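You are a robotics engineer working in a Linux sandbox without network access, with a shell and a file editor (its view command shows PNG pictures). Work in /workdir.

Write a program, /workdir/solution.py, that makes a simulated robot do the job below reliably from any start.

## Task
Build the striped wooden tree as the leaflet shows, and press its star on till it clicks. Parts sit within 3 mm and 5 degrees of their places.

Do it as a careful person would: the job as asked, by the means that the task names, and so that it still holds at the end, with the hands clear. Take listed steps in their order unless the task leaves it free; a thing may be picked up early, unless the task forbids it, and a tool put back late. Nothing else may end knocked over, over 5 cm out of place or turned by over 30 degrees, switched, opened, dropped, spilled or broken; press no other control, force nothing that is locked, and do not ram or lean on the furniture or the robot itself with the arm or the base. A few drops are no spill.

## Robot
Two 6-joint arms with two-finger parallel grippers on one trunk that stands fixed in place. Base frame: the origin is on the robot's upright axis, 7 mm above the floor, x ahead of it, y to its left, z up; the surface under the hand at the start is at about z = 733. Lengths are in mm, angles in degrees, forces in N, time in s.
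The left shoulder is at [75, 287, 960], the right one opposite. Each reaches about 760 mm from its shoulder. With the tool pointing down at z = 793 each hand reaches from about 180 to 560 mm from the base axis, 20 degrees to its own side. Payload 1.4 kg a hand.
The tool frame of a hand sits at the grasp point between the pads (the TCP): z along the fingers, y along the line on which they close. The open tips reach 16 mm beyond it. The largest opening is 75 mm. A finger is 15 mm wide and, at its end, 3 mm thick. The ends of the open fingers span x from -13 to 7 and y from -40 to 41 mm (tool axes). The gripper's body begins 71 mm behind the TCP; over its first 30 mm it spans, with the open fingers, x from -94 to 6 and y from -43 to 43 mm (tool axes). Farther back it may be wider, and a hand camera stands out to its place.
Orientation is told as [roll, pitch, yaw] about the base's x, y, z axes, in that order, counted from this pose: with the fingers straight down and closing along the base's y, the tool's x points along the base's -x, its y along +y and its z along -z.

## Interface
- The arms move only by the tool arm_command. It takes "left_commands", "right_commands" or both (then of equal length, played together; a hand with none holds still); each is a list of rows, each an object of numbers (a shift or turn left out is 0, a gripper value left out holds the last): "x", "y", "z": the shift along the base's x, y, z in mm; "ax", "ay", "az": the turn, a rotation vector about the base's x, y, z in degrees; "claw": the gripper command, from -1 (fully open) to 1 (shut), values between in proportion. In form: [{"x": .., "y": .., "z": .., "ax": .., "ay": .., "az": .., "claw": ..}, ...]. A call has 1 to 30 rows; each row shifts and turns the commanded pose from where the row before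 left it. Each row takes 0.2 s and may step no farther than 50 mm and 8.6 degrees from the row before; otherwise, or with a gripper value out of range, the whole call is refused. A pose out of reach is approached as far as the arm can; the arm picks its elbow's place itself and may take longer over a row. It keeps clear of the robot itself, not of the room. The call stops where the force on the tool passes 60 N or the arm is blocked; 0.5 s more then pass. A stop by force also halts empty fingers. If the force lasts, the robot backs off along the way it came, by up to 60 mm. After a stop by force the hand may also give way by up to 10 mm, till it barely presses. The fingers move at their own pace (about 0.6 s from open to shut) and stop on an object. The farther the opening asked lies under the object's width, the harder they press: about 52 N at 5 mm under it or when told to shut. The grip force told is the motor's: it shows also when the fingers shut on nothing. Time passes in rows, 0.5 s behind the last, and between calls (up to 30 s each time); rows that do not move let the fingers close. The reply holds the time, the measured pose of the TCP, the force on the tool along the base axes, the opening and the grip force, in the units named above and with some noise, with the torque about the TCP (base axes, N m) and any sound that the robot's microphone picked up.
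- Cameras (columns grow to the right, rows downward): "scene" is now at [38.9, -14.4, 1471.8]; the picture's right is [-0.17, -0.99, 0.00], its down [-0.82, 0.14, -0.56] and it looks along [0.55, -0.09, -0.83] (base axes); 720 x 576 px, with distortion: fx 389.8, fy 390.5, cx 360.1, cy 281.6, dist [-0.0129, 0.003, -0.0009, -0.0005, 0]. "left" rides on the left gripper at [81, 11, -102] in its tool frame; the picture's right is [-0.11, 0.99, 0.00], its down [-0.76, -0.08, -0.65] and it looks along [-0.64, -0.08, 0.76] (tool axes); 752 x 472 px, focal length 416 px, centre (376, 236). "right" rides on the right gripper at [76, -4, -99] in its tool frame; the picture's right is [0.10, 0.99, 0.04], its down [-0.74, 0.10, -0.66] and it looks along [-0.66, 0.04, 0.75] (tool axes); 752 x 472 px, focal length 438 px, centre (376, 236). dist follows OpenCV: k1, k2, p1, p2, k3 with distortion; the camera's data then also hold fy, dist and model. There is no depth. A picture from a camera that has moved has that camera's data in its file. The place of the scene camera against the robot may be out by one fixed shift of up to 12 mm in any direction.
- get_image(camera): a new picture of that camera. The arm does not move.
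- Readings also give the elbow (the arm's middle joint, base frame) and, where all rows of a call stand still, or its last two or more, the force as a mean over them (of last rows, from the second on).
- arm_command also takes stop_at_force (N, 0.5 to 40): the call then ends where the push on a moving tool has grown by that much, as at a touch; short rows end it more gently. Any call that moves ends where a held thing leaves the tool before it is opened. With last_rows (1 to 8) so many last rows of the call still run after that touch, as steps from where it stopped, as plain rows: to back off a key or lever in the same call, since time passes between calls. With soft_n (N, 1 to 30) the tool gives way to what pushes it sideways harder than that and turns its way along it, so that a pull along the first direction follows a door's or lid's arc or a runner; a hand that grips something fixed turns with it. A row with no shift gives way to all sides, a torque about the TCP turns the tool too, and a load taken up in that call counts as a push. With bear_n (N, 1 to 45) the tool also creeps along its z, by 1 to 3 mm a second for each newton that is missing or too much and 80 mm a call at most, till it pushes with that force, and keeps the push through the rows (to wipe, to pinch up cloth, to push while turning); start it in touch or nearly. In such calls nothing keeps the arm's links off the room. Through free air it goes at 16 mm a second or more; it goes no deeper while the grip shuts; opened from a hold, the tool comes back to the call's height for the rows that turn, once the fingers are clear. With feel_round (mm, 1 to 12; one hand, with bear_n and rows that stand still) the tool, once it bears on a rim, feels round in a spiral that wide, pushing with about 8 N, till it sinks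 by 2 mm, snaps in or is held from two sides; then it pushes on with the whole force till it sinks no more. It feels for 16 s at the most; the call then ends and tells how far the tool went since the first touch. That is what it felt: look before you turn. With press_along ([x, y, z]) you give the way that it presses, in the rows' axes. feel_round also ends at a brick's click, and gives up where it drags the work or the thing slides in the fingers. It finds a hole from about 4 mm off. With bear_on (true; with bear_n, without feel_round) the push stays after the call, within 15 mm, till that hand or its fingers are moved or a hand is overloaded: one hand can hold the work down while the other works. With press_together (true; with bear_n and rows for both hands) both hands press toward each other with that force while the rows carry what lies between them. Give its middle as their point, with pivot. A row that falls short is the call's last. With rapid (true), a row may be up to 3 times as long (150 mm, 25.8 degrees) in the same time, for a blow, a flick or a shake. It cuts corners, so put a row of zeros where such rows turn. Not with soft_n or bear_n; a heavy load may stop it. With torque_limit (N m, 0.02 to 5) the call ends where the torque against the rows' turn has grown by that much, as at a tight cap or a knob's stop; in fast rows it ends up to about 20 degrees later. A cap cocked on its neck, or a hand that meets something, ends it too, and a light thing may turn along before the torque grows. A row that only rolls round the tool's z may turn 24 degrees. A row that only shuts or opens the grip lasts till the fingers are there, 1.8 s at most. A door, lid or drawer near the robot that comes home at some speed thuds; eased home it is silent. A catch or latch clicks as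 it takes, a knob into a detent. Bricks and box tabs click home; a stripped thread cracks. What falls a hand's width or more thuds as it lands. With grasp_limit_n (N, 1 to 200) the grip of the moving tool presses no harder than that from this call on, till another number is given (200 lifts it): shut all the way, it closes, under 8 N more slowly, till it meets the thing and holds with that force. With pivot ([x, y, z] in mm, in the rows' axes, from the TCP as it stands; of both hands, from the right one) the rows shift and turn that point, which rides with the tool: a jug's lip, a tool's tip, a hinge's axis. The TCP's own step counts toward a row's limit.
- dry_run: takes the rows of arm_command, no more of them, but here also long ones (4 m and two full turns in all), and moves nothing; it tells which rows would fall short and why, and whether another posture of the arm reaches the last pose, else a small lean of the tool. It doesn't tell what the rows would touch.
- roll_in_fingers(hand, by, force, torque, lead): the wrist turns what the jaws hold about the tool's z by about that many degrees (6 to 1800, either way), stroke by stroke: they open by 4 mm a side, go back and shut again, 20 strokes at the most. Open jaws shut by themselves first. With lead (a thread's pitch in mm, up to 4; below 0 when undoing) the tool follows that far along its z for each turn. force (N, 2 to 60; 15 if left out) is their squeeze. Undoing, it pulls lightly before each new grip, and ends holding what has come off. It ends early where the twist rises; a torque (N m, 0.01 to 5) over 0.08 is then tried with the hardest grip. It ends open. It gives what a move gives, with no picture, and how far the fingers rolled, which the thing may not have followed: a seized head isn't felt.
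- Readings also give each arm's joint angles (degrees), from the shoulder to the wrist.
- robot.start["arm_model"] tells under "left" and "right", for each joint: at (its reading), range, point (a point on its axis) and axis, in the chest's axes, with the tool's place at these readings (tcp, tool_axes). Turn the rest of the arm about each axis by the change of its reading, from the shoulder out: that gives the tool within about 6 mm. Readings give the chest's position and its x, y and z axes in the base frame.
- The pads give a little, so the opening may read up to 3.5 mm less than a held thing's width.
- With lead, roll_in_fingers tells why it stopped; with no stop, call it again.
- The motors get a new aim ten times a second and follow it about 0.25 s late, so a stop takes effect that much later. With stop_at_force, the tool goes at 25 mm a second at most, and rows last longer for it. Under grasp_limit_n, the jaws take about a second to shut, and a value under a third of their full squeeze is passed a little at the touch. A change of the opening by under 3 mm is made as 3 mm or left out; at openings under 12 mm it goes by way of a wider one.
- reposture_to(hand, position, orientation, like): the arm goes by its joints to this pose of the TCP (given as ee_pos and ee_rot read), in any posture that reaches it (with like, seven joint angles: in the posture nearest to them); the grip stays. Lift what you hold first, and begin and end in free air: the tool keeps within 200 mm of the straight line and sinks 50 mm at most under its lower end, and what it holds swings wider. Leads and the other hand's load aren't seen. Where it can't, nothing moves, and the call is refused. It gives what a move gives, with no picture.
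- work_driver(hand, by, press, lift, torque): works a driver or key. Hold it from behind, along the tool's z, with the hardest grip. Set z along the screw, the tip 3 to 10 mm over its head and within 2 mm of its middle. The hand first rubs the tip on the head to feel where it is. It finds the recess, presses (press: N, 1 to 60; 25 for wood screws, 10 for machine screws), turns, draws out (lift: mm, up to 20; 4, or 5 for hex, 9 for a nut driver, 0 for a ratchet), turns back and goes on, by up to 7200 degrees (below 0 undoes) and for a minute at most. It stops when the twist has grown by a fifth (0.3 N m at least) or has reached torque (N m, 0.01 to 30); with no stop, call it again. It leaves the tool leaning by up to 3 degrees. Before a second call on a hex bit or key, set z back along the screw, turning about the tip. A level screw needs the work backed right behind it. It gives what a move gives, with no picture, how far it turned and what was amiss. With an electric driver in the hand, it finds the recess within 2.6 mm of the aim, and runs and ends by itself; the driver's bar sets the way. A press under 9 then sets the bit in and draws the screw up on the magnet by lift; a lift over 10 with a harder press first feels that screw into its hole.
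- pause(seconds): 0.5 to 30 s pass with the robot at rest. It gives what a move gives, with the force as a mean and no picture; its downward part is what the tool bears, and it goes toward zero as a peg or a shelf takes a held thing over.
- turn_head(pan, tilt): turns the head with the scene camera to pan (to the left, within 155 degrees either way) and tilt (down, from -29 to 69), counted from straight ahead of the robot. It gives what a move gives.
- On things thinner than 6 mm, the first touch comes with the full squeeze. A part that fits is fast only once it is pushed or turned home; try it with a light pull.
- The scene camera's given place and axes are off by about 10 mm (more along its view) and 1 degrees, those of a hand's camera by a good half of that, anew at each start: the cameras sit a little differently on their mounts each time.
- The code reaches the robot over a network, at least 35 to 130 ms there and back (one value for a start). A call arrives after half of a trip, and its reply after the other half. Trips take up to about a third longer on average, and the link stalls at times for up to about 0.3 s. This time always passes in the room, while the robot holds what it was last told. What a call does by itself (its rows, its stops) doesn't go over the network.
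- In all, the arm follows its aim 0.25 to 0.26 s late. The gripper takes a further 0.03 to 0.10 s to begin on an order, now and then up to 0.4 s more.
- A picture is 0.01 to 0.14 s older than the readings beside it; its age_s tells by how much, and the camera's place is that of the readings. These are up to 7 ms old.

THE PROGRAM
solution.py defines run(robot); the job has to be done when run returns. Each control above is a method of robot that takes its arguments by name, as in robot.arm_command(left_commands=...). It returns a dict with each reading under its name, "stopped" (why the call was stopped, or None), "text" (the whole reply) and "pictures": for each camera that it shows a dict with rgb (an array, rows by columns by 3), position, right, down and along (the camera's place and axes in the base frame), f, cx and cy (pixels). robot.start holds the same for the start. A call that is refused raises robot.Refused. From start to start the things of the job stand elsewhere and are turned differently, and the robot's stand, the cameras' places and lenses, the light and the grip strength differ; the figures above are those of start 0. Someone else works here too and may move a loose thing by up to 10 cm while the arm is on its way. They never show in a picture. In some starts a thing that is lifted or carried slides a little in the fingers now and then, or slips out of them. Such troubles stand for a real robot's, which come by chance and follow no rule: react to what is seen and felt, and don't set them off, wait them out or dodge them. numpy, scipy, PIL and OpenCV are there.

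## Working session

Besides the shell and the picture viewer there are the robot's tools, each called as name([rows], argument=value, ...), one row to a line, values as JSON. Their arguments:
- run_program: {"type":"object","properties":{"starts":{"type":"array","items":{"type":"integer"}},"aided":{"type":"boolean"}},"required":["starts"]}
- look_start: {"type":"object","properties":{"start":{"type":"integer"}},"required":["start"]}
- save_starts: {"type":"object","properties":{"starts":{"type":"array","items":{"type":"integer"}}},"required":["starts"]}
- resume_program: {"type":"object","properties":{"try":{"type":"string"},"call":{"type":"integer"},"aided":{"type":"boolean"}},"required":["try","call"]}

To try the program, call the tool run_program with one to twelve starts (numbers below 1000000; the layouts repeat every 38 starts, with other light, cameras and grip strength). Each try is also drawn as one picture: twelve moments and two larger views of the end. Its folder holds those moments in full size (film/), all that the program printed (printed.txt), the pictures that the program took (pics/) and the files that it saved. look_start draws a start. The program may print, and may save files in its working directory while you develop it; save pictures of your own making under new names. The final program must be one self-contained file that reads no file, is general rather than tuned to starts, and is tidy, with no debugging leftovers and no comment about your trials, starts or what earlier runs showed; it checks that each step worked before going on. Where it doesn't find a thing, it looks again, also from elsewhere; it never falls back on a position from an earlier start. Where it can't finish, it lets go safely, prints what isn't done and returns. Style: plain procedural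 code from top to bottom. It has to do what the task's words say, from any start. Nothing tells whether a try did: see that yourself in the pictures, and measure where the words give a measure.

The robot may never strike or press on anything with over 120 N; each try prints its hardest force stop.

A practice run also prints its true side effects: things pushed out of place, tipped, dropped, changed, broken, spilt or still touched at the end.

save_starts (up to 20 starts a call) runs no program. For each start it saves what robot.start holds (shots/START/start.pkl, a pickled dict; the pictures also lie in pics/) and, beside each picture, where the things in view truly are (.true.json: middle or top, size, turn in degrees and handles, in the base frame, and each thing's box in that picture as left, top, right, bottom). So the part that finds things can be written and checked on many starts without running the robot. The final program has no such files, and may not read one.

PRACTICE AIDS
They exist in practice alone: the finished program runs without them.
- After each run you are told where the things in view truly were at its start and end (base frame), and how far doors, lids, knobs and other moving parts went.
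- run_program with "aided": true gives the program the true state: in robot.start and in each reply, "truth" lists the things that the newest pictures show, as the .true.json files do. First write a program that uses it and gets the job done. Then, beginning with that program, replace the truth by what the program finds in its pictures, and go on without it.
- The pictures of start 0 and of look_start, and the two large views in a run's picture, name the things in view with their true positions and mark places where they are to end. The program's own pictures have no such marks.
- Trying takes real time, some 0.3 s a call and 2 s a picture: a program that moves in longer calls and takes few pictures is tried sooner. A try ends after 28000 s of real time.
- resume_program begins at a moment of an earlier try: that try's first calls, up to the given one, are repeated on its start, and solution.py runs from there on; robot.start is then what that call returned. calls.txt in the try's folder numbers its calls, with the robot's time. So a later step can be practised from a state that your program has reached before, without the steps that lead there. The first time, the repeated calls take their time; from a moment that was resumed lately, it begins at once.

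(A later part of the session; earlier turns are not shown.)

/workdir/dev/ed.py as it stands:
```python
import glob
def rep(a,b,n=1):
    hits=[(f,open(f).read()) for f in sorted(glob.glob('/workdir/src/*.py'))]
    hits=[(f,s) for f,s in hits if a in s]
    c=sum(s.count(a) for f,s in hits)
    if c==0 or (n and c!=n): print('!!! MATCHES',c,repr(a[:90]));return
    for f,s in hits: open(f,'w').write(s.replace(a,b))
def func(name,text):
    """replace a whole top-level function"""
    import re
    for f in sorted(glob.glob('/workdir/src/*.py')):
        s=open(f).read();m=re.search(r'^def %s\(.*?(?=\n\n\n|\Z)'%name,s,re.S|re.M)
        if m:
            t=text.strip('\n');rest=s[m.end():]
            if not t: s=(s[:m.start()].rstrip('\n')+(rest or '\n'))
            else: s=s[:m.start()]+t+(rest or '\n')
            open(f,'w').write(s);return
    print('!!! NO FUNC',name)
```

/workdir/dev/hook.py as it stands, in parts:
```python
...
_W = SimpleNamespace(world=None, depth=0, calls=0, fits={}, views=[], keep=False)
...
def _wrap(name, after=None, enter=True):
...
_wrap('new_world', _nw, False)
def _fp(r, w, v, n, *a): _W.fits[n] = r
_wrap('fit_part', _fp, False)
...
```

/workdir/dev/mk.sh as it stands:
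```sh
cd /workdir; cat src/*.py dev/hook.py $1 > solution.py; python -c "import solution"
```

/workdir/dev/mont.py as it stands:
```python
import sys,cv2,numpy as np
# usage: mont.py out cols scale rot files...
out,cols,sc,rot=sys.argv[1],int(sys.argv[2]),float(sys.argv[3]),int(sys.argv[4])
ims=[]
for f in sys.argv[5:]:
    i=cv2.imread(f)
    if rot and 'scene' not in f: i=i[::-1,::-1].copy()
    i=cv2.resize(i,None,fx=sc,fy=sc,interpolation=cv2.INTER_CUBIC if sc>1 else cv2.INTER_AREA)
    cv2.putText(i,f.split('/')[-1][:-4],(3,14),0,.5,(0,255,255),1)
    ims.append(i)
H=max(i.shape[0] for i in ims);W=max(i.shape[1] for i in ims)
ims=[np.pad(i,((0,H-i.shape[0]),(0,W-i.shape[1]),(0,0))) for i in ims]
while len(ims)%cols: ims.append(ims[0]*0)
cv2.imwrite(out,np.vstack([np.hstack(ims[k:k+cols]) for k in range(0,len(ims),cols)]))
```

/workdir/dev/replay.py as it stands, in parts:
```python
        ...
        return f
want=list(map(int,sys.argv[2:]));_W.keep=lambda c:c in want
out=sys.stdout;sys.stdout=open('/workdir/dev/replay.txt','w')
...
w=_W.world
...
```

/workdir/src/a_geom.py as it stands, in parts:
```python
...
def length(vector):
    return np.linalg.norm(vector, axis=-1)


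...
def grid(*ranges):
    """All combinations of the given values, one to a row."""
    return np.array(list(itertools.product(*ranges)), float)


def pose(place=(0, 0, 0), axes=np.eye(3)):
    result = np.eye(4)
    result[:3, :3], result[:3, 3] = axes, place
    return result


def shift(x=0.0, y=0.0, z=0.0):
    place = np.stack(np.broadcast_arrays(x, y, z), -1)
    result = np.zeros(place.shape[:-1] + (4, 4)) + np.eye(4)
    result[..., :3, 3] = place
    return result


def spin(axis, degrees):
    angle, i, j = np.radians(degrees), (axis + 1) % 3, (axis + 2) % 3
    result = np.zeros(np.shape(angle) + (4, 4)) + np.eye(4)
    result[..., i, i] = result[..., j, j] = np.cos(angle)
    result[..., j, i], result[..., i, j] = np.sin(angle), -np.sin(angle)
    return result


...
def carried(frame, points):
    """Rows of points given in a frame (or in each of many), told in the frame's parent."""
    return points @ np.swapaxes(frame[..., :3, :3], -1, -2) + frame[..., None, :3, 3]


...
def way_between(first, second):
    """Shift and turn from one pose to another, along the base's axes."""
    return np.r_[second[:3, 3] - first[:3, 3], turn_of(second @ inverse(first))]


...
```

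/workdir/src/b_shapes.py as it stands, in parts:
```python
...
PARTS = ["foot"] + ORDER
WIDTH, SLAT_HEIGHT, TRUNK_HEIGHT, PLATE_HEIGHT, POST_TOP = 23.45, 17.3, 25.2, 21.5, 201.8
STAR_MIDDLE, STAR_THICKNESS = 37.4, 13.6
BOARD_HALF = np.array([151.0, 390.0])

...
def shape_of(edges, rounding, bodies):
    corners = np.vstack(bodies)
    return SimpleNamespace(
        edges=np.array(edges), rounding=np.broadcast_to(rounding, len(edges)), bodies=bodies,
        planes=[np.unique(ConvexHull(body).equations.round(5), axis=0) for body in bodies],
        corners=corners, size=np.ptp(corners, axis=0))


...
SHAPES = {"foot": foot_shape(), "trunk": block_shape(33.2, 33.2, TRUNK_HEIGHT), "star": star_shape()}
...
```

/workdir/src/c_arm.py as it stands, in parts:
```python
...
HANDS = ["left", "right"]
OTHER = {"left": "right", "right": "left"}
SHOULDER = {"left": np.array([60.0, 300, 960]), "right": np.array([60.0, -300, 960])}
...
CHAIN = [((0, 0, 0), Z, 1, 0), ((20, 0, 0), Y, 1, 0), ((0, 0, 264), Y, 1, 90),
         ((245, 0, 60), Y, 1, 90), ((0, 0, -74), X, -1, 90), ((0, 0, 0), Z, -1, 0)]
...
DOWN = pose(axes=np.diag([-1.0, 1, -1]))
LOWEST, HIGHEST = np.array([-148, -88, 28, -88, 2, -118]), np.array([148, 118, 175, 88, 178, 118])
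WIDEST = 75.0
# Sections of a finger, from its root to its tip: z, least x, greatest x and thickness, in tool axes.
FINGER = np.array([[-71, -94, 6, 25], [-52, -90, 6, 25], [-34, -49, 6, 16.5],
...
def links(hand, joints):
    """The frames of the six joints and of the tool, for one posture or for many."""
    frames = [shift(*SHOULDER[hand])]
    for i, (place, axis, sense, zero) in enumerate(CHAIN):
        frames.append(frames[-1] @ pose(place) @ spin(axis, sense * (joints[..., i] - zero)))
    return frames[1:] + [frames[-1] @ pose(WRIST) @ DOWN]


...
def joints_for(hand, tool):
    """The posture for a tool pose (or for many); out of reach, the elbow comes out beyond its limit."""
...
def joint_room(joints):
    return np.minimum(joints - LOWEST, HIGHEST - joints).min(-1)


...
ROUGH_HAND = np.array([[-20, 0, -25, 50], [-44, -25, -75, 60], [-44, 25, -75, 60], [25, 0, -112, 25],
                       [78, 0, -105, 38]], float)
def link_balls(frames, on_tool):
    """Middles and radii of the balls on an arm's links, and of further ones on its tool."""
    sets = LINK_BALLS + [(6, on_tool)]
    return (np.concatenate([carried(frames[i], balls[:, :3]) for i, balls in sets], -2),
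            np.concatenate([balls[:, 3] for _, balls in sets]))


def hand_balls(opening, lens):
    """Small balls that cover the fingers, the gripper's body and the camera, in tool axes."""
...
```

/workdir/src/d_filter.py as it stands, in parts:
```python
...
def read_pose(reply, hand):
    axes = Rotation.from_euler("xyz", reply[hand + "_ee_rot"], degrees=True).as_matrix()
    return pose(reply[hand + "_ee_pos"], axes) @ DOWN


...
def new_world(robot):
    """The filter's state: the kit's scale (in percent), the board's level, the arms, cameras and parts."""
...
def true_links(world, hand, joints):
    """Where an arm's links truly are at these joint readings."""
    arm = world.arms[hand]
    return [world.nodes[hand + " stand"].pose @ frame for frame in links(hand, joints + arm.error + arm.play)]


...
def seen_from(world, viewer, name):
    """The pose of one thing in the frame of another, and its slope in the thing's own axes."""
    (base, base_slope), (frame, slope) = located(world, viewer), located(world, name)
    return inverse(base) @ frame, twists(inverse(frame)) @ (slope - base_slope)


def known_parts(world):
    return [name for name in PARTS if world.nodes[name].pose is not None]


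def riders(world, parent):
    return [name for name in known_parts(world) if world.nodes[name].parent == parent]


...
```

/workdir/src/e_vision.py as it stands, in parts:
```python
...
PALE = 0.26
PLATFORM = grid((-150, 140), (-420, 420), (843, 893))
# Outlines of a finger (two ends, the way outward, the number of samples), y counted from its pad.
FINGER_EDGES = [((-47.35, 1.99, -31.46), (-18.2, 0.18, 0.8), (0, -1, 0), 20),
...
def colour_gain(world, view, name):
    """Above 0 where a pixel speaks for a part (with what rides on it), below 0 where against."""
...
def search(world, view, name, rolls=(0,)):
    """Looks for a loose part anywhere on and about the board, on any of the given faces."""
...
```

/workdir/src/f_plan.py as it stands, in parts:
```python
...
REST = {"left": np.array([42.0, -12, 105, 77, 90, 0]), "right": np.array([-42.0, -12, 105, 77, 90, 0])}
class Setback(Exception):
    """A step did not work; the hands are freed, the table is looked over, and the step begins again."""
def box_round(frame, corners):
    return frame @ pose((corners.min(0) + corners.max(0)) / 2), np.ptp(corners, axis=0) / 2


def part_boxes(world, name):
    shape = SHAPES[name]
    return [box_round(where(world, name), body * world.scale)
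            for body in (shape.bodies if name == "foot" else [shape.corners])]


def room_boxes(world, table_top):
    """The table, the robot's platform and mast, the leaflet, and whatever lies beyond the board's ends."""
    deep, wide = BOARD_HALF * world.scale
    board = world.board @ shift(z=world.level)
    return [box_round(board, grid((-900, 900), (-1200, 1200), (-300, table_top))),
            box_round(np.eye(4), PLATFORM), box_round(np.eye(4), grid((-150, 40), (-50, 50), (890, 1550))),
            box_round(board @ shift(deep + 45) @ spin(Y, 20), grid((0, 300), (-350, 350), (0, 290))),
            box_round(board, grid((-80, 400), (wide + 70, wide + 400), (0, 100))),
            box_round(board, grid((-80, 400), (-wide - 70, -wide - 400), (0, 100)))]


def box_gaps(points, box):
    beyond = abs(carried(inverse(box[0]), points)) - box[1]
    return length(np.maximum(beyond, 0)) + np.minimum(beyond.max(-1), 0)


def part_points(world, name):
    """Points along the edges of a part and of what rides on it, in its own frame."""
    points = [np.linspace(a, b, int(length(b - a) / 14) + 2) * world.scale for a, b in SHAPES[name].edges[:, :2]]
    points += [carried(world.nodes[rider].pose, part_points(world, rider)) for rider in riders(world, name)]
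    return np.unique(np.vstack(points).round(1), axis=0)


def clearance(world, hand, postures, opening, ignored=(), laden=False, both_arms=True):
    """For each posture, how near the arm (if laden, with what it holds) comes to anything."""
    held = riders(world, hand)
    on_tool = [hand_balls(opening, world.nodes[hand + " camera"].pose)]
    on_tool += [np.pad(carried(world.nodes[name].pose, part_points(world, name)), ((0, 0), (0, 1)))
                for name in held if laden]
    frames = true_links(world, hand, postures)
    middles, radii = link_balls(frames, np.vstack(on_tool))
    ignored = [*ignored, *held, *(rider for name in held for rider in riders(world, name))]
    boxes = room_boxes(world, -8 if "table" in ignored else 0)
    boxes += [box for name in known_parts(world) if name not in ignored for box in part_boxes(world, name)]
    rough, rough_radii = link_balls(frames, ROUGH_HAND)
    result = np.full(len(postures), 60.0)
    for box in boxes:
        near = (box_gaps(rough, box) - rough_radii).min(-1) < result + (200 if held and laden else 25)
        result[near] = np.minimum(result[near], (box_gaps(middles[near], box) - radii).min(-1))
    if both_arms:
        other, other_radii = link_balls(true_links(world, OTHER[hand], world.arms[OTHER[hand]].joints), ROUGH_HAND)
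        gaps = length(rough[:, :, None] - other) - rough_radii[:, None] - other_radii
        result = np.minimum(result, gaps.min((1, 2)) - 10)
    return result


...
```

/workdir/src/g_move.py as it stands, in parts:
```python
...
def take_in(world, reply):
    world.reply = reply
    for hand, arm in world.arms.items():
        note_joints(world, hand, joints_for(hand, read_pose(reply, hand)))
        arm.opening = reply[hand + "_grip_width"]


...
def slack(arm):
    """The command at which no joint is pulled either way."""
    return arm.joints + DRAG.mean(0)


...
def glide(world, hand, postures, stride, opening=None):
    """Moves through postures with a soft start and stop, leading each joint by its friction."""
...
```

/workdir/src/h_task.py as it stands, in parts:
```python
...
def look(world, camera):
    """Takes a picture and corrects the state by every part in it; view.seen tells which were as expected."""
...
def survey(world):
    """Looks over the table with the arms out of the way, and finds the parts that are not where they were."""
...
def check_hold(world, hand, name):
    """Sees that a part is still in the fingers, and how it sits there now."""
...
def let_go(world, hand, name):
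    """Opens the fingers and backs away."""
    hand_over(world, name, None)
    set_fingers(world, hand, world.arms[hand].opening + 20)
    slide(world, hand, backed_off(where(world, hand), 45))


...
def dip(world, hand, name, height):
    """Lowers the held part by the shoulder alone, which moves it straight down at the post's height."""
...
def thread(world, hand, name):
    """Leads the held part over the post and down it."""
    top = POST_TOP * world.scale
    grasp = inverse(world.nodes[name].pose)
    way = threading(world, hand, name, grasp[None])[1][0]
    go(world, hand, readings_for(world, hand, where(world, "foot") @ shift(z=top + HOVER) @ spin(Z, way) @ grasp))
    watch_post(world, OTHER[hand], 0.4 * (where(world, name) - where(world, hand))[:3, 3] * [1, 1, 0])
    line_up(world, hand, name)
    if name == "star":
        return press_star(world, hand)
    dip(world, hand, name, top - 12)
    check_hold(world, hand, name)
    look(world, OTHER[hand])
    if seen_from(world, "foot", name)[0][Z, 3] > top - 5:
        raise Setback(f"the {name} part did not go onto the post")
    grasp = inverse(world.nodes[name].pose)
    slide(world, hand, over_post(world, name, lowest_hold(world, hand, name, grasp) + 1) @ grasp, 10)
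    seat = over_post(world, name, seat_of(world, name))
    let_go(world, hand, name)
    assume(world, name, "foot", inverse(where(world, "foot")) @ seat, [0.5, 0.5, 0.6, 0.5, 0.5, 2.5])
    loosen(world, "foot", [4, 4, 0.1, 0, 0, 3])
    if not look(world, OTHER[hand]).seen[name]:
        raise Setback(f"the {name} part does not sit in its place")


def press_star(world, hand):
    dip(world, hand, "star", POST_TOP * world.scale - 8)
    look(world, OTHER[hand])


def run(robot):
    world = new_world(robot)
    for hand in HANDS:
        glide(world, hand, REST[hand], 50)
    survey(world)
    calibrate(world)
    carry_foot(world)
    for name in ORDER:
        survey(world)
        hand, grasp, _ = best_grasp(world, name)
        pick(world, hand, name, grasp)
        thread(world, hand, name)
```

```bash
cd /workdir && cat > /tmp/e.py <<'EOF'
exec(open('/workdir/dev/ed.py').read())
func('room_boxes','''
def room_boxes(world, table_top):
    """The table, the leaflet, and whatever lies beyond the board's ends."""
    deep, wide = BOARD_HALF * world.scale
    board = world.board @ shift(z=world.level)
    return [box_round(board, grid((-900, 900), (-1200, 1200), (-300, table_top))),
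            box_round(board @ shift(deep + 45) @ spin(Y, 20), grid((0, 300), (-350, 350), (0, 290))),
            box_round(board, grid((-80, 400), (wide + 70, wide + 400), (0, 100))),
            box_round(board, grid((-80, 400), (-wide - 70, -wide - 400), (0, 100)))]
''')
func('clearance','''
def own_clearance(world, hand, postures, both_arms):
    """For each posture, how near the arm comes to where the robot would stop it to keep clear of itself."""
    middles, radii = link_balls(links(hand, postures), ROUGH_HAND)
    gaps = [(box_gaps(middles[:, first:], box_round(np.eye(4), corners)) - radii[first:]).min(1) - 16
            for first, corners in ((3, PLATFORM), (3, MAST), (12, SHOULDER[hand] + ARM_BASE))]
    if both_arms:
        other, other_radii = link_balls(links(OTHER[hand], world.arms[OTHER[hand]].joints), ROUGH_HAND)
        gaps.append((length(middles[:, :, None] - other) - radii[:, None] - other_radii).min((1, 2)) - 10)
    return np.min(gaps, 0)


def clearance(world, hand, postures, opening, ignored=(), laden=False, both_arms=True):
    """For each posture, how near the arm (if laden, with what it holds) comes to anything."""
    held = riders(world, hand)
    on_tool = [hand_balls(opening, world.nodes[hand + " camera"].pose)]
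    on_tool += [np.pad(carried(world.nodes[name].pose, part_points(world, name)), ((0, 0), (0, 1)))
                for name in held if laden]
    frames = true_links(world, hand, postures)
    middles, radii = link_balls(frames, np.vstack(on_tool))
    ignored = [*ignored, *held, *(rider for name in held for rider in riders(world, name))]
    boxes = room_boxes(world, -8 if "table" in ignored else 0)
    boxes += [box for name in known_parts(world) if name not in ignored for box in part_boxes(world, name)]
    rough, rough_radii = link_balls(frames, ROUGH_HAND)
    result = np.minimum(own_clearance(world, hand, postures, both_arms), 60)
    for box in boxes:
        near = (box_gaps(rough, box) - rough_radii).min(-1) < result + (200 if held and laden else 25)
        result[near] = np.minimum(result[near], (box_gaps(middles[near], box) - radii).min(-1))
    return result
''')
rep('PLATFORM = grid((-150, 140), (-420, 420), (843, 893))\n','')
rep('''WIDEST = 75.0
''','''STIFFNESS = np.array([80, 80, 80, 10, 10, 10])  # N m for each radian
PLATFORM = grid((-150, 140), (-420, 420), (843, 893))
MAST = grid((-150, 40), (-50, 50), (890, 1550))
ARM_BASE = grid((-50, 50), (-50, 50), (-70, 40))
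WIDEST = 75.0
''')
func('send','''
def lead_for(hand, postures, point, force):
    """How far the joints' commands must lead so that a point on the tool pushes upward with a force (N)."""
    frames = links(hand, postures)
    place = (frames[-1] @ pose(point))[..., :3, 3]
    levers = [sense * np.cross(frame[..., :3, axis], place - frame[..., :3, 3])[..., Z]
              for frame, (_, axis, sense, _) in zip(frames, CHAIN)]
    return np.degrees(force * np.stack(levers, -1) / 1000 / STIFFNESS)


def send(world, hand, aims, opening=None):
    """Commands one posture to a row, bearing the weight of what is held. A call that ends early is a setback."""
    arm, aims, rows = world.arms[hand], np.array(aims), []
    for name in [part for held in riders(world, hand) for part in [held] + riders(world, held)]:
        aims = aims + lead_for(hand, aims, seen_from(world, hand, name)[0][:3, 3], SHAPES[name].weight)
    for tool in links(hand, aims)[-1]:
        way, arm.aim = way_between(arm.aim, tool), tool
        count = int(max(length(way[:3]) / 48, length(way[3:]) / 8.3)) + 1
        rows += [dict(zip(("x", "y", "z", "ax", "ay", "az"), (way / count).tolist())) for _ in range(count)]
    if opening is not None:
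        rows[0]["claw"] = float(np.clip(1 - 2 * opening / WIDEST, -1, 1))
    for first in range(0, len(rows), 30):
        take_in(world, world.robot.arm_command(**{hand + "_commands": rows[first:first + 30]}))
        if world.reply["stopped"] or "out of reach" in world.reply["text"]:
            arm.aim = read_pose(world.reply, hand)
            raise Setback(f"the {hand} arm was stopped: {world.reply['stopped'] or 'out of reach'}")
''')
rep('''        corners=corners, size=np.ptp(corners, axis=0))''','''        corners=corners, size=np.ptp(corners, axis=0),
        weight=WOOD_WEIGHT * sum(ConvexHull(body).volume for body in bodies))''')
rep('''BOARD_HALF = np''','''WOOD_WEIGHT = 8e-6  # N for each cubic mm
BOARD_HALF = np''')
func('press_star','''
def press_star(world, hand):
    arm = world.arms[hand]
    dip(world, hand, "star", POST_TOP * world.scale - 8)
    check_hold(world, hand, "star")
    look(world, OTHER[hand])
    start = slack(arm)
    lead = lead_for(hand, arm.joints + arm.error, world.nodes["star"].pose[:3, 3], -1)
    for force in range(3, 52, 3):
        send(world, hand, start + np.outer([force - 2, force - 1, force], lead))
        print(force, world.reply[hand + "_force"], arm.joints - start)
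        check_hold(world, hand, "star")
        look(world, OTHER[hand])
        if "click" in world.reply["text"]:
            break
    send(world, hand, slack(arm) + np.outer(np.linspace(force, 0, 10), lead))
    check_hold(world, hand, "star")
    look(world, OTHER[hand])
    let_go(world, hand, "star")
    survey(world)
''')
EOF
python /tmp/e.py; python dev/t7.py | tail -38 | grep -o '^.. \|\*\*[a-z]*([^)]*)' | tr '\n' ' '; sh dev/mk.sh
```

```text
 0  **pink(313,-158,-125)  1  **red(261,-318,1) **orange(207,100,-84) **purple(227,-426,152)  2  **trunk(404,-91,-107) **red(630,-274,106)  3  **red(441,-226,12) **orange(230,136,99)  4  **trunk(440,48,-115) **teal(623,-307,-105) **pink(595,-126,-104) **star(427,-70,79)  5  **pink(310,-345,0)  6  **pink(195,-133,-105)  7   8   9  10  **red(211,-372,-88) 11  12  **orange(202,326,127) **blue(206,199,78) 13  **cream(564,118,-106) 14  15  **trunk(455,43,-74) **pink(485,-340,-113) 16  **green(611,-134,-85) 17  **cream(242,279,71) **blue(309,231,28) 18  **blue(203,-78,-94) 19  20  **trunk(374,-3,8) **orange(209,121,-74) **cream(461,250,124) **pink(714,-150,-28) 21  **trunk(376,33,12) **teal(610,-290,77) 22  **trunk(375,15,3) **orange(288,255,161) 23  **trunk(405,-40,-116) 24  **cream(558,87,-100) **purple(235,-275,-75) **blue(240,-64,-178) **pink(220,-396,-100) 26  27  28  **star(374,-69,88) 29  30  **orange(207,393,11) **pink(426,-89,-93) 31  32  **teal(226,-153,75) **pink(190,-237,-178) 33  **trunk(442,1,80) **blue(347,-75,-107) 34  **green(217,16,-95) **red(368,-262,60) **orange(213,294,94) **pink(259,-244,-40) 35  36  **trunk(371,65,-121) 37  
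```

run_program(starts=[18,31])

```text
start 18: the program ran to its end; ended at 70 s after 36 calls; force stops 0; side effects: none; picture: runs/015_start18/film.png
truly, at the start (base frame, mm): tree foot middle [407.0, -42.0, 844.0], turned -154.0 degrees; tree trunk middle [289.0, -32.0, 759.0], turned -93.0 degrees; green tree slat middle [420.0, 139.0, 755.0], turned -134.0 degrees; red tree slat middle [383.0, -384.0, 755.0], turned -97.0 degrees; teal tree slat middle [303.0, -383.0, 755.0], turned 92.0 degrees; orange tree slat middle [279.0, 163.0, 755.0], turned 81.0 degrees; cream tree slat middle [539.0, 153.0, 754.0], turned -144.0 degrees; purple tree slat middle [240.0, -297.0, 755.0], turned -100.0 degrees; blue tree slat middle [203.0, -78.0, 749.0], turned -94.0 degrees; pink tree slat middle [363.0, -251.0, 755.0], turned 165.0 degrees; tree star middle [276.0, -204.0, 778.0], turned 85.0 degrees; tree parts board middle [363.0, -116.0, 748.0], turned -95.0 degrees; tree leaflet middle [645.0, -240.0, 874.0], turned -102.0 degrees
truly, at the end (base frame, mm): tree foot middle [407.0, -42.0, 844.0], turned -154.0 degrees; tree trunk middle [289.0, -32.0, 759.0], turned -93.0 degrees; green tree slat middle [420.0, 139.0, 755.0], turned -134.0 degrees; red tree slat middle [383.0, -384.0, 755.0], turned -97.0 degrees; teal tree slat middle [303.0, -383.0, 755.0], turned 92.0 degrees; orange tree slat middle [279.0, 163.0, 755.0], turned 81.0 degrees; cream tree slat middle [539.0, 153.0, 754.0], turned -144.0 degrees; purple tree slat middle [240.0, -297.0, 755.0], turned -100.0 degrees; blue tree slat middle [203.0, -78.0, 749.0], turned -94.0 degrees; pink tree slat middle [363.0, -251.0, 755.0], turned 165.0 degrees; tree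 star middle [276.0, -204.0, 778.0], turned 85.0 degrees; tree parts board middle [363.0, -116.0, 748.0], turned -95.0 degrees; tree leaflet middle [645.0, -240.0, 874.0], turned -102.0 degrees
<run_path>.Setback: the foot part is not where it was

start 31: the program ran to its end; ended at 455 s after 262 calls; force stops 0; side effects: none; picture: runs/015_start31/film.png
truly, at the start (base frame, mm): tree foot middle [563.0, -49.0, 850.0], turned -164.0 degrees; tree trunk middle [449.0, 94.0, 763.0], turned 87.0 degrees; green tree slat middle [365.0, -307.0, 760.0], turned 67.0 degrees; red tree slat middle [313.0, -32.0, 760.0], turned 89.0 degrees; teal tree slat middle [594.0, -214.0, 760.0], turned 120.0 degrees; orange tree slat middle [452.0, 191.0, 760.0], turned -113.0 degrees; cream tree slat middle [292.0, 284.0, 760.0], turned 87.0 degrees; purple tree slat middle [333.0, -173.0, 760.0], turned 85.0 degrees; blue tree slat middle [367.0, 255.0, 760.0], turned -168.0 degrees; pink tree slat middle [497.0, -196.0, 760.0], turned -36.0 degrees; tree star middle [373.0, -121.0, 783.0], turned 87.0 degrees; tree parts board middle [446.0, 5.0, 753.0], turned -86.0 degrees
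truly, at the end (base frame, mm): tree foot middle [436.0, -3.0, 850.0], turned 180.0 degrees; tree trunk middle [436.0, -3.0, 786.0], turned -180.0 degrees; green tree slat middle [436.0, -3.0, 807.0], turned 0.0 degrees; red tree slat middle [436.0, -3.0, 824.0], turned 0.0 degrees; teal tree slat middle [436.0, -3.0, 841.0], turned -180.0 degrees; orange tree slat middle [436.0, -3.0, 858.0], turned -180.0 degrees; cream tree slat middle [292.0, 284.0, 760.0], turned 87.0 degrees; purple tree slat middle [333.0, -173.0, 760.0], turned 85.0 degrees; blue tree slat middle [367.0, 255.0, 760.0], turned -168.0 degrees; pink tree slat middle [497.0, -196.0, 760.0], turned -36.0 degrees; tree star middle [373.0, -121.0, 783.0], turned 87.0 degrees; tree parts board middle [446.0, 5.0, 753.0], turned -86.0 degrees; painted t-shirt middle [587.0, 587.0, 777.0], its own corners (two of the hem, then the upper outer ends) [[666.0, 597.0, 747.0], [595.0, 584.0, 747.0], [532.0, 682.0, 746.0], [647.0, 514.0, 746.0]], the middle of its top edge [502.0, 604.0, 750.0], 20% lying open
<run_path>.Setback: the cream part is not where it was
```

```bash
cd /workdir && grep -v '^  File\|^    [a-z~]\|^     *[~^]' runs/015_start18/out.txt | tail -9 | cut -c1-200;  grep -v '^  File\|^    [a-z~]\|^     *[~^]' runs/015_start31/out.txt | grep '!\|search\|SETB\|False' | cut -c1-200; python dev/replay.py 015_start18 33 36; cp dev/a.png dev/b.png; python dev/replay.py 015_start31 259 262; python dev/mont.py dev/c.png 1 1 0 dev/b.png dev/a.png
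```

```text
  30    59 carry_foot
  30    59  pick left foot
  33    66   look left 8  
  34    68   fingers 33 32.9 0.1
  36    70   look left 5 !foot:0.34/6 
  36    70   search left foot False 
  36    70   SETBACK the foot part is not where it was
Traceback (most recent call last):
<run_path>.Setback: the foot part is not where it was
 120   212  look left 7 !trunk:0.28/1 
 125   226  look scene 10 !trunk:0.11/0 
 144   265   look left 7 red:0.99/0 !trunk:0.23/2 inhand [-58.3  -0.   19.4] post [-0.1 -0.3 29.7 -0.2  0.5 -0.2]
 149   271   look left 7 red:0.99/2 !trunk:0.20/3 inhand [-58.5   0.   19.6] post [ 0.  -0.8  3.9 -0.5 -0.  -0.4]
 153   274  look left 7 red:1.00/1 !trunk:0.27/4 inhand [-58.6  -0.   19.5] post [ -0.3  -0.7 -12.5  -2.1   1.2  -0.2]
 157   283  look left 7 !trunk:0.21/1 
 180   329   look left 7 teal:0.97/0 !trunk:0.36/2 inhand [50.6 -0.1 19.6] post [ 3.6 -0.6 28.2 -0.4 -0.2  0. ]
 188   338   look left 7 teal:1.00/2 !trunk:0.20/2 inhand [51.1 -0.1 19.8] post [-0.7  0.4  5.2 -0.5  0.1 -0.4]
 191   340  look left 7 teal:1.00/2 !trunk:0.31/3 inhand [51.  -0.1 19.9] post [ -0.7  -0.3 -11.1  -2.2   1.5  -0.4]
 195   350  look left 6 !trunk:0.25/0 
 226   403   look right 8 orange:1.00/4 !foot:0.40/5 inhand [-37.4  -0.1  21.2] post [-1.6 -0.8  3.6  0.4  0.1 -0.3]
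 262   454  look left 8 !cream:0.13/3 
 262   454  search left cream False 
 262   454  SETBACK the cream part is not where it was
```

View /workdir/dev/c.png

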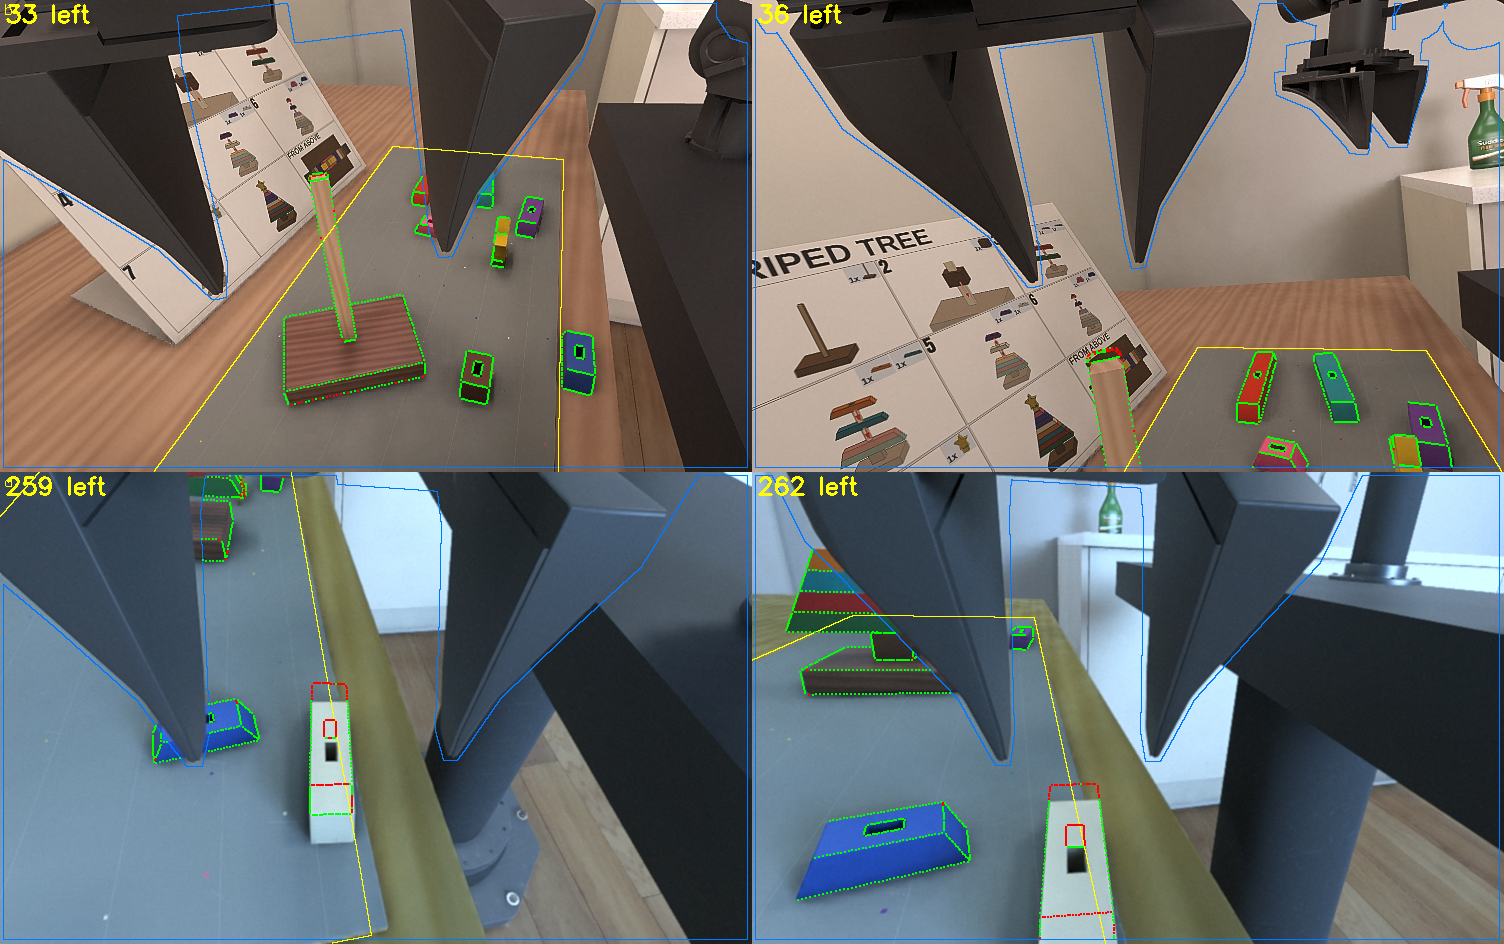

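```bash
cd /workdir && sed -i 's/^def _fp(r, w, v, n, \*a): _W.fits\[n\] = r/def _fp(r, w, v, n, *a): _W.fits[n] = r; _W.view = v/' dev/hook.py && cat > /tmp/q.py <<'EOF'
import sys
src=open('/workdir/dev/replay.py').read().replace("want=list(","""ST=[]
def _rec(r,w,v,n,*a):
    _W.view=v
    if r: ST.append((_W.calls,v.camera,n,r.support,r.share,r.met.mean(),r.surprise,len(r.met)))
_wrap('fit_part',_rec,False)
want=list(""")
exec(src)
for s in ST:
    if s[2]=='cream': print(s[0],s[1],'%.2f sh%.2f met%.2f su%.0f n%d'%s[3:],end=' | ')
print()
for n in PARTS: print(n,np.histogram([s[3] for s in ST if s[2]==n and s[0]>3],[0,.2,.3,.45,.6,.7,.8,.9,1.01])[0],np.histogram([s[5] for s in ST if s[2]==n and s[0]>3],[0,.2,.3,.45,.6,.7,.8,.9,1.01])[0])
v=_W.view
print(w.colours['cream'],[t[100,430] for t in v.tones],w.greys)
g=colour_gain(w,v,'cream');cv2.imwrite('dev/a.png',np.uint8((g+.5)*255)[::-1,::-1])
EOF
python /tmp/q.py 015_start31
```

```text
3 scene 1.00 sh1.00 met1.00 su0 n82 | 3 scene 1.00 sh1.00 met1.00 su0 n82 | 3 scene 0.20 sh1.00 met0.42 su0 n76 | 9 left 1.00 sh1.00 met1.00 su2 n136 | 15 left 0.99 sh1.00 met0.98 su3 n230 | 30 scene 1.00 sh1.00 met1.00 su0 n82 | 53 scene 1.00 sh1.00 met1.00 su0 n82 | 73 right 0.95 sh1.00 met0.98 su2 n118 | 77 right 0.94 sh1.00 met0.98 su1 n118 | 80 right 0.96 sh1.00 met0.98 su0 n117 | 89 scene 1.00 sh1.00 met1.00 su0 n81 | 102 right 1.00 sh0.92 met1.00 su1 n22 | 125 scene 1.00 sh1.00 met1.00 su0 n81 | 128 right 0.92 sh0.58 met0.95 su1 n55 | 131 right 0.88 sh1.00 met0.94 su1 n59 | 133 right 0.88 sh1.00 met0.92 su1 n42 | 138 right 1.00 sh0.61 met1.00 su2 n22 | 162 scene 1.00 sh1.00 met1.00 su0 n82 | 200 scene 1.00 sh1.00 met1.00 su0 n82 | 203 left 0.95 sh0.44 met0.98 su1 n104 | 218 right 0.72 sh1.00 met0.90 su0 n80 | 226 right 0.89 sh1.00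 met0.95 su0 n80 | 232 right 0.89 sh1.00 met0.94 su0 n80 | 238 right 0.79 sh1.00 met0.89 su0 n80 | 241 right 0.75 sh1.00 met0.88 su0 n80 | 247 right 0.89 sh1.00 met0.93 su0 n80 | 251 right 0.91 sh1.00 met0.96 su0 n80 | 256 scene 1.00 sh1.00 met1.00 su0 n81 | 259 left 0.57 sh1.00 met0.56 su30 n169 | 262 left 0.13 sh0.76 met0.50 su3 n177 | 262 left 0.13 sh0.76 met0.50 su3 n177 | 262 left 0.05 sh1.00 met0.20 su0 n143 | 262 left 0.40 sh0.69 met0.38 su21 n122 | 262 left 0.12 sh1.00 met0.19 su4 n76 | 262 left 0.07 sh1.00 met0.43 su8 n209 | 262 left 0.30 sh0.89 met0.21 su2 n180 | 
foot [ 0  0  2  4  5  6  8 48] [ 0  0  0  0  2  4 20 47]
trunk [ 2 14  4  2  4  4  4 30] [ 2  0  3 14  2  1  8 34]
green [ 0  0  0  0  0  9 10 31] [ 0  0  0  0  0  0  5 45]
red [ 0  0  0  0  1  5  5 35] [ 0  0  0  0  0  0  3 43]
teal [ 0  0  0  0  2  6  6 54] [ 0  0  0  0  0  0  3 65]
orange [ 0  0  0  0  1  0  2 48] [ 0  0  0  0  0  0  0 51]
cream [ 5  1  1  1  0  3  5 17] [ 1  2  2  3  0  0  3 22]
purple [ 0  0  0  0  0  2  5 26] [ 0  0  0  0  0  1  1 31]
blue [ 0  0  0  1  0  0  4 25] [ 0  0  1  0  0  0  0 29]
pink [ 0  0  0  0  0  1  0 48] [ 0  0  0  0  0  0  1 48]
star [ 0  0  0  0  0  1 14 28] [ 0  0  0  1  1  0  3 38]
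(np.float32(35.764084), 25.64705882352941, np.float32(0.17570525)) [np.float32(34.844505), np.float32(0.18553191), np.float32(0.51442254)] {'scene': array([105., 112., 108.], dtype=float32), 'left': array([105., 130., 148.], dtype=float32), 'right': array([126., 124., 115.], dtype=float32)}
```

View /workdir/dev/a.png

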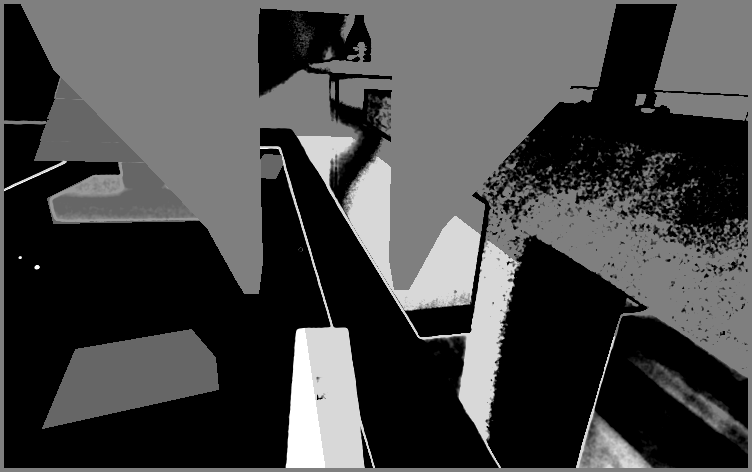

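```bash
cd /workdir && cat > /tmp/q.py <<'EOF'
import sys
src=open('/workdir/dev/replay.py').read().replace("want=list(","""ST=[]
def _rec(r,w,v,n,*a):
    _W.view=v
    if r: ST.append((_W.calls,v.camera,n,r.support,r.share,r.met.mean(),r.surprise,len(r.met),r.step))
_wrap('fit_part',_rec,False)
want=list(""")
exec(src)
for s in ST:
    if s[0] in want: print(s[0],s[1],s[2],'%.2f sh%.2f met%.2f su%.0f n%d %s'%s[3:])
for h in HANDS: print(h,w.arms[h].joints,w.arms[h].error,w.arms[h].play,w.nodes[h+' stand'].pose[:3,3],np.sqrt(np.diag(w.cov)[w.nodes[h+' stand'].at][:3]))
print(_W.view.shot.get('age_s'))
EOF
cp /tmp/q.py dev/fits.py; python /tmp/q.py 015_start31 259
```

```text
259 left green 0.92 sh0.27 met0.93 su2 n40 [-0.7  1.2 -2.5  0.3  0.1 -0.1 -0. ]
259 left blue 1.00 sh0.64 met0.97 su2 n139 [-0.8  0.5 -0.4 -0.3  0.1  0.1  0.1]
259 left purple 0.92 sh0.38 met0.94 su0 n25 [-0.   0.5 -0.4  0.  -0.  -0.  -0. ]
259 left star 0.80 sh0.25 met0.58 su0 n25 [ 0.1  0.1 -0.3  0.  -0.  -0.  -0. ]
259 left foot 0.90 sh0.21 met0.92 su4 n58 [-0.6  0.4  0.2 -0.3 -0.   0.3  0.2]
259 left cream 0.57 sh1.00 met0.56 su30 n169 [-16.4   0.1  -0.1  -0.1  -0.2  -0.1  -0.2]
left [  1.   -2.9 132.3  50.1  89.4  92.1] [0.4 0.2 0.2 0.5 0.6 2.2] [-0.  -0.1 -0.1 -0.1  0.2  0.1] [ 1.6 -2.7 -2.6] [3.9 3.4 2.9]
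right [-42.  -12.7 105.3  77.1  90.2   0.6] [-0.6  0.4 -0.   3.3 -1.1 -1.3] [-0. -0. -0.  0.  0. -0.] [10.6 -1.9 -6.2] [3.5 3.4 2.7]
0.016
```

```bash
cd /workdir && cat > dev/probe.py <<'EOF'


def run(robot):
    world = new_world(robot)
    for hand in HANDS: glide(world, hand, REST[hand], 50, 45)
    rng = np.random.default_rng(1); out = []
    P = box_round(np.eye(4), PLATFORM)
    def gaps(hand, q):
        m, r = link_balls(links(hand, q), hand_balls(45, world.arms[hand].bracket))
        return (box_gaps(m, P) - r).min(-1)
    k = 0
    while k < 900:
        hand = HANDS[k % 2]; n = 200
        t = shift(rng.uniform(90, 260, n), rng.uniform(-400, 400, n), rng.choice([760, 760, 760, 820, 880], n) + rng.uniform(-20, 30, n)) @ spin(Z, rng.uniform(-180, 180, n)) @ spin(X, rng.uniform(-25, 25, n)) @ spin(Y, rng.uniform(-55, 30, n)) @ DOWN
        q1 = joints_for(hand, t); q0 = joints_for(hand, shift(70) @ t); g = gaps(hand, q1)
        ok = (joint_room(q1) > 1) & (joint_room(q0) > 1) & (abs(gaps(hand, q0) - 42) < 6) & (g < -5)
        if not ok.any(): continue
        q1, q0 = q1[ok][0], q0[ok][0]
        mid = np.r_[q0[0], 20, 80, 70, 90, q0[5] / 2]
        qs = np.vstack([mid, (mid + q0) / 2, np.linspace(q0, q1, 28)])
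        a = world.arms[hand].aim; rows = []
        for tool in links(hand, qs)[-1]:
            rows.append(dict(zip(("x", "y", "z", "ax", "ay", "az"), way_between(a, tool).tolist()))); a = tool
        k += 1
        try: r = robot.dry_run(**{hand + '_commands': rows})
        except robot.Refused as e: continue
        out.append((0, hand, qs, r['text'], world.arms[OTHER[hand]].joints, world.arms[hand].bracket))
    pickle.dump(out, open('probe.pkl', 'wb'))
EOF
sh dev/mk.sh dev/probe.py
```

```text
(no output)
```

run_program(starts=[18])

```text
start 18: the program ran to its end; ended at 123 s after 902 calls; force stops 0; side effects: none; picture: runs/016_start18/film.png
truly, at the start (base frame, mm): tree foot middle [407.0, -42.0, 844.0], turned -154.0 degrees; tree trunk middle [289.0, -32.0, 759.0], turned -93.0 degrees; green tree slat middle [420.0, 139.0, 755.0], turned -134.0 degrees; red tree slat middle [383.0, -384.0, 755.0], turned -97.0 degrees; teal tree slat middle [303.0, -383.0, 755.0], turned 92.0 degrees; orange tree slat middle [279.0, 163.0, 755.0], turned 81.0 degrees; cream tree slat middle [539.0, 153.0, 754.0], turned -144.0 degrees; purple tree slat middle [240.0, -297.0, 755.0], turned -100.0 degrees; blue tree slat middle [203.0, -78.0, 749.0], turned -94.0 degrees; pink tree slat middle [363.0, -251.0, 755.0], turned 165.0 degrees; tree star middle [276.0, -204.0, 778.0], turned 85.0 degrees; tree parts board middle [363.0, -116.0, 748.0], turned -95.0 degrees; tree leaflet middle [645.0, -240.0, 874.0], turned -102.0 degrees
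truly, at the end (base frame, mm): tree foot middle [407.0, -42.0, 844.0], turned -154.0 degrees; tree trunk middle [289.0, -32.0, 759.0], turned -93.0 degrees; green tree slat middle [420.0, 139.0, 755.0], turned -134.0 degrees; red tree slat middle [383.0, -384.0, 755.0], turned -97.0 degrees; teal tree slat middle [303.0, -383.0, 755.0], turned 92.0 degrees; orange tree slat middle [279.0, 163.0, 755.0], turned 81.0 degrees; cream tree slat middle [539.0, 153.0, 754.0], turned -144.0 degrees; purple tree slat middle [240.0, -297.0, 755.0], turned -100.0 degrees; blue tree slat middle [203.0, -78.0, 749.0], turned -94.0 degrees; pink tree slat middle [363.0, -251.0, 755.0], turned 165.0 degrees; tree star middle [276.0, -204.0, 778.0], turned 85.0 degrees
```

```bash
cd /workdir && cat > /tmp/q2.py <<'EOF'
exec(open('/workdir/dev/load.py').read())
import re,collections
from scipy.optimize import least_squares
out=pickle.load(open('runs/016_start18/probe.pkl','rb'))
C=collections.Counter();F=[];OK=[]
for kind,hand,qs,text,oq,br in out:
    m=re.search(r'\(row (\d+): ([^;]*); short by ([\d.]+)',text)
    C[(m.group(2),int(m.group(1))<=3) if m else 'ok']+=1
    if not m: OK.append((hand,qs[-1]));continue
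    i=int(m.group(1))-1
    if i<4 or 'body' not in m.group(2): continue
    F.append((hand,qs[i]-(qs[i]-qs[i-1])*float(m.group(3))/2.6,br))
print(C)
T=np.array([links(h,q)[-1] for h,q,b in F]);W=np.array([links(h,q)[3] for h,q,b in F]);left=np.array([h=='left' for h,q,b in F])
P = box_round(np.eye(4), PLATFORM)
G=[]
for h,q,b in F:
    m,r=link_balls(links(h,q),hand_balls(45,b));g=box_gaps(m,P)-r;j=g.argmin();G.append((g[j],0 if j<17 else 2 if j>=len(g)-3 else 1))
G=np.array(G)
for k in range(3): print(k,(G[:,1]==k).sum(),np.percentile(G[G[:,1]==k,0],[0,5,25,50,75,95,100]))
rng=np.random.default_rng(0)
def res(p,sel):
    B=p[2:].reshape(-1,4);box=box_round(np.eye(4),grid((-150,140),(-450,450),p[:2]))
    g=(box_gaps(carried(T[sel],B[1:,:3]),box)-B[1:,3]).min(1)
    return np.r_[np.minimum(g,(box_gaps(carried(W[sel],B[:1,:3]),box)-B[0,3])[:,0]),.01*(p-p0)]
best=None
for it in range(8):
    B=np.array([[0,0,-65,50],[-44,0,-150,45],[-20,0,-25,40],[-44,-25,-75,50],[-44,25,-75,50],[0,0,0,20],[-80,0,-60,30],[78,0,-105,32]],float)+rng.normal(0,6,(8,4))
    p0=np.r_[843,893,B.ravel()]
    r=least_squares(res,p0,args=(left|True,),loss='soft_l1',max_nfev=100)
    if best is None or r.cost<best.cost: best=r
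print(best.x[:2],'\n',best.x[2:].reshape(-1,4),np.percentile(best.fun[:len(F)],[0,2,5,25,50,75,95,98,100]))
print(F[0][2][:3,3],F[0][0])
EOF
python /tmp/q2.py
```

```text
Counter({("the arm would meet the robot's body", False): 697, 'ok': 149, ("the arm would meet the robot's body", True): 51, ('the arm would meet the other arm', False): 3})
0 71 [-10.86  -6.84   5.27  14.95  21.52  34.51  37.9 ]
1 439 [-20.23  -6.05  13.39  24.08  26.75  32.52  38.95]
2 187 [-24.51 -16.11   2.15  14.37  21.65  28.2   37.95]
[796.25 848.01] 
 [[ -50.52   -0.49  -86.6    26.  ]
 [ -59.01   -1.62  -97.23   61.46]
 [  -0.49   22.16    8.37   33.54]
 [ -85.92  -40.92  -58.86   33.68]
 [ -19.02   -0.06  -56.21   75.66]
 [   0.17  -21.64    6.75   33.76]
 [ -84.58   37.59  -60.1    37.02]
 [  98.32   -1.24 -122.47   28.57]] [-22.05  -7.42  -4.57  -1.29  -0.01   1.34   7.19  13.24  30.05]
[  79.75    4.53 -102.24] left
```

```bash
cd /workdir && python - <<'EOF'
src=open('/tmp/q2.py').read().split('rng=np')[0]
exec(src)
MM=[link_balls(links(h,q),hand_balls(45,b)) for h,q,b in F];M=np.array([m for m,r in MM])[:,12:];R=MM[0][1][12:]
def res(p,full=False):
    g=box_gaps(M,box_round(np.eye(4),grid((-150,p[0]),(-p[4],p[4]),p[1:3])))-R-p[3]
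    g[:,-1]-=p[5];g[:,:2]-=p[6];g[:,2:5]-=p[7]
    return g if full else g.min(1)
for p0 in ([140,843,893,25,420,0,0,0],[160,800,850,5,420,0,0,0]):
    r=least_squares(res,p0,loss='cauchy',f_scale=2);print(r.x,np.percentile(r.fun,[0,2,5,25,50,75,95,98,100]))
g=res(r.x,True);j=g.argmin(1);pts=M[np.arange(len(M)),j]
for i in np.argsort(-r.fun)[:14]: print(round(r.fun[i]),j[i],pts[i],F[i][0],F[i][1])
EOF
```

```text
Counter({("the arm would meet the robot's body", False): 697, 'ok': 149, ("the arm would meet the robot's body", True): 51, ('the arm would meet the other arm', False): 3})
0 71 [-10.86  -6.84   5.27  14.95  21.52  34.51  37.9 ]
1 439 [-20.23  -6.05  13.39  24.08  26.75  32.52  38.95]
2 187 [-24.51 -16.11   2.15  14.37  21.65  28.2   37.95]
[159.84 792.02 855.33   5.14 424.84 -27.67  -3.97 -22.29] [-10.07  -6.93  -5.07  -0.7    0.07   1.08  11.59  14.74  38.09]
[160.67 790.26 855.82   4.19 423.72  -6.03 -14.41  -7.29] [-15.12 -10.58  -7.55  -1.06  -0.03   0.77   4.76   9.32  30.58]
31 301 [ 135.26 -292.09  905.56] right [ 26.54 -52.34 163.11  19.61  93.6   -4.13]
30 7 [ 136.05 -248.25  890.89] right [ -7.73 -25.61 145.86  69.53  77.71  63.25]
25 301 [ 151.33 -367.21  899.85] right [-13.23 -21.39 148.36  76.27  40.56 -98.95]
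23 12 [ 136.26 -208.37  883.83] right [ 66.62 -49.98 151.81  58.2  110.26  60.66]
20 6 [ 156.33 -346.31  880.58] right [  7.15 -37.9  150.34  64.21  98.34 -77.43]
19 8 [140.56 344.78 880.12] left [  5.94 -32.44 147.69  65.52  86.57  66.52]
16 36 [181.44 257.46 860.99] left [-31.63 -22.86 149.78  45.7   76.54  16.89]
15 11 [ 145.6  -339.34  876.19] right [-16.4  -36.65 148.64  60.58  99.02  41.61]
15 9 [169.3  219.9  873.93] left [ 11.06 -19.53 149.33  72.68 137.18  90.91]
13 130 [ 178.31 -203.31  861.65] right [ 39.55   3.53 140.    45.71 109.64   6.58]
13 34 [ 176.21 -291.78  865.8 ] right [ 25.78 -28.36 152.24  48.45 108.45 -18.58]
12 9 [ 177.28 -323.45  861.66] right [  6.29 -19.64 145.03  68.54 117.46  76.01]
12 11 [ 174.4  -223.73  866.72] right [  0.69 -31.37 151.64  64.91  50.32 -78.51]
10 11 [ 171.21 -195.24  866.51] right [ 35.53  -9.23 136.5   54.92  75.41  -2.69]
```

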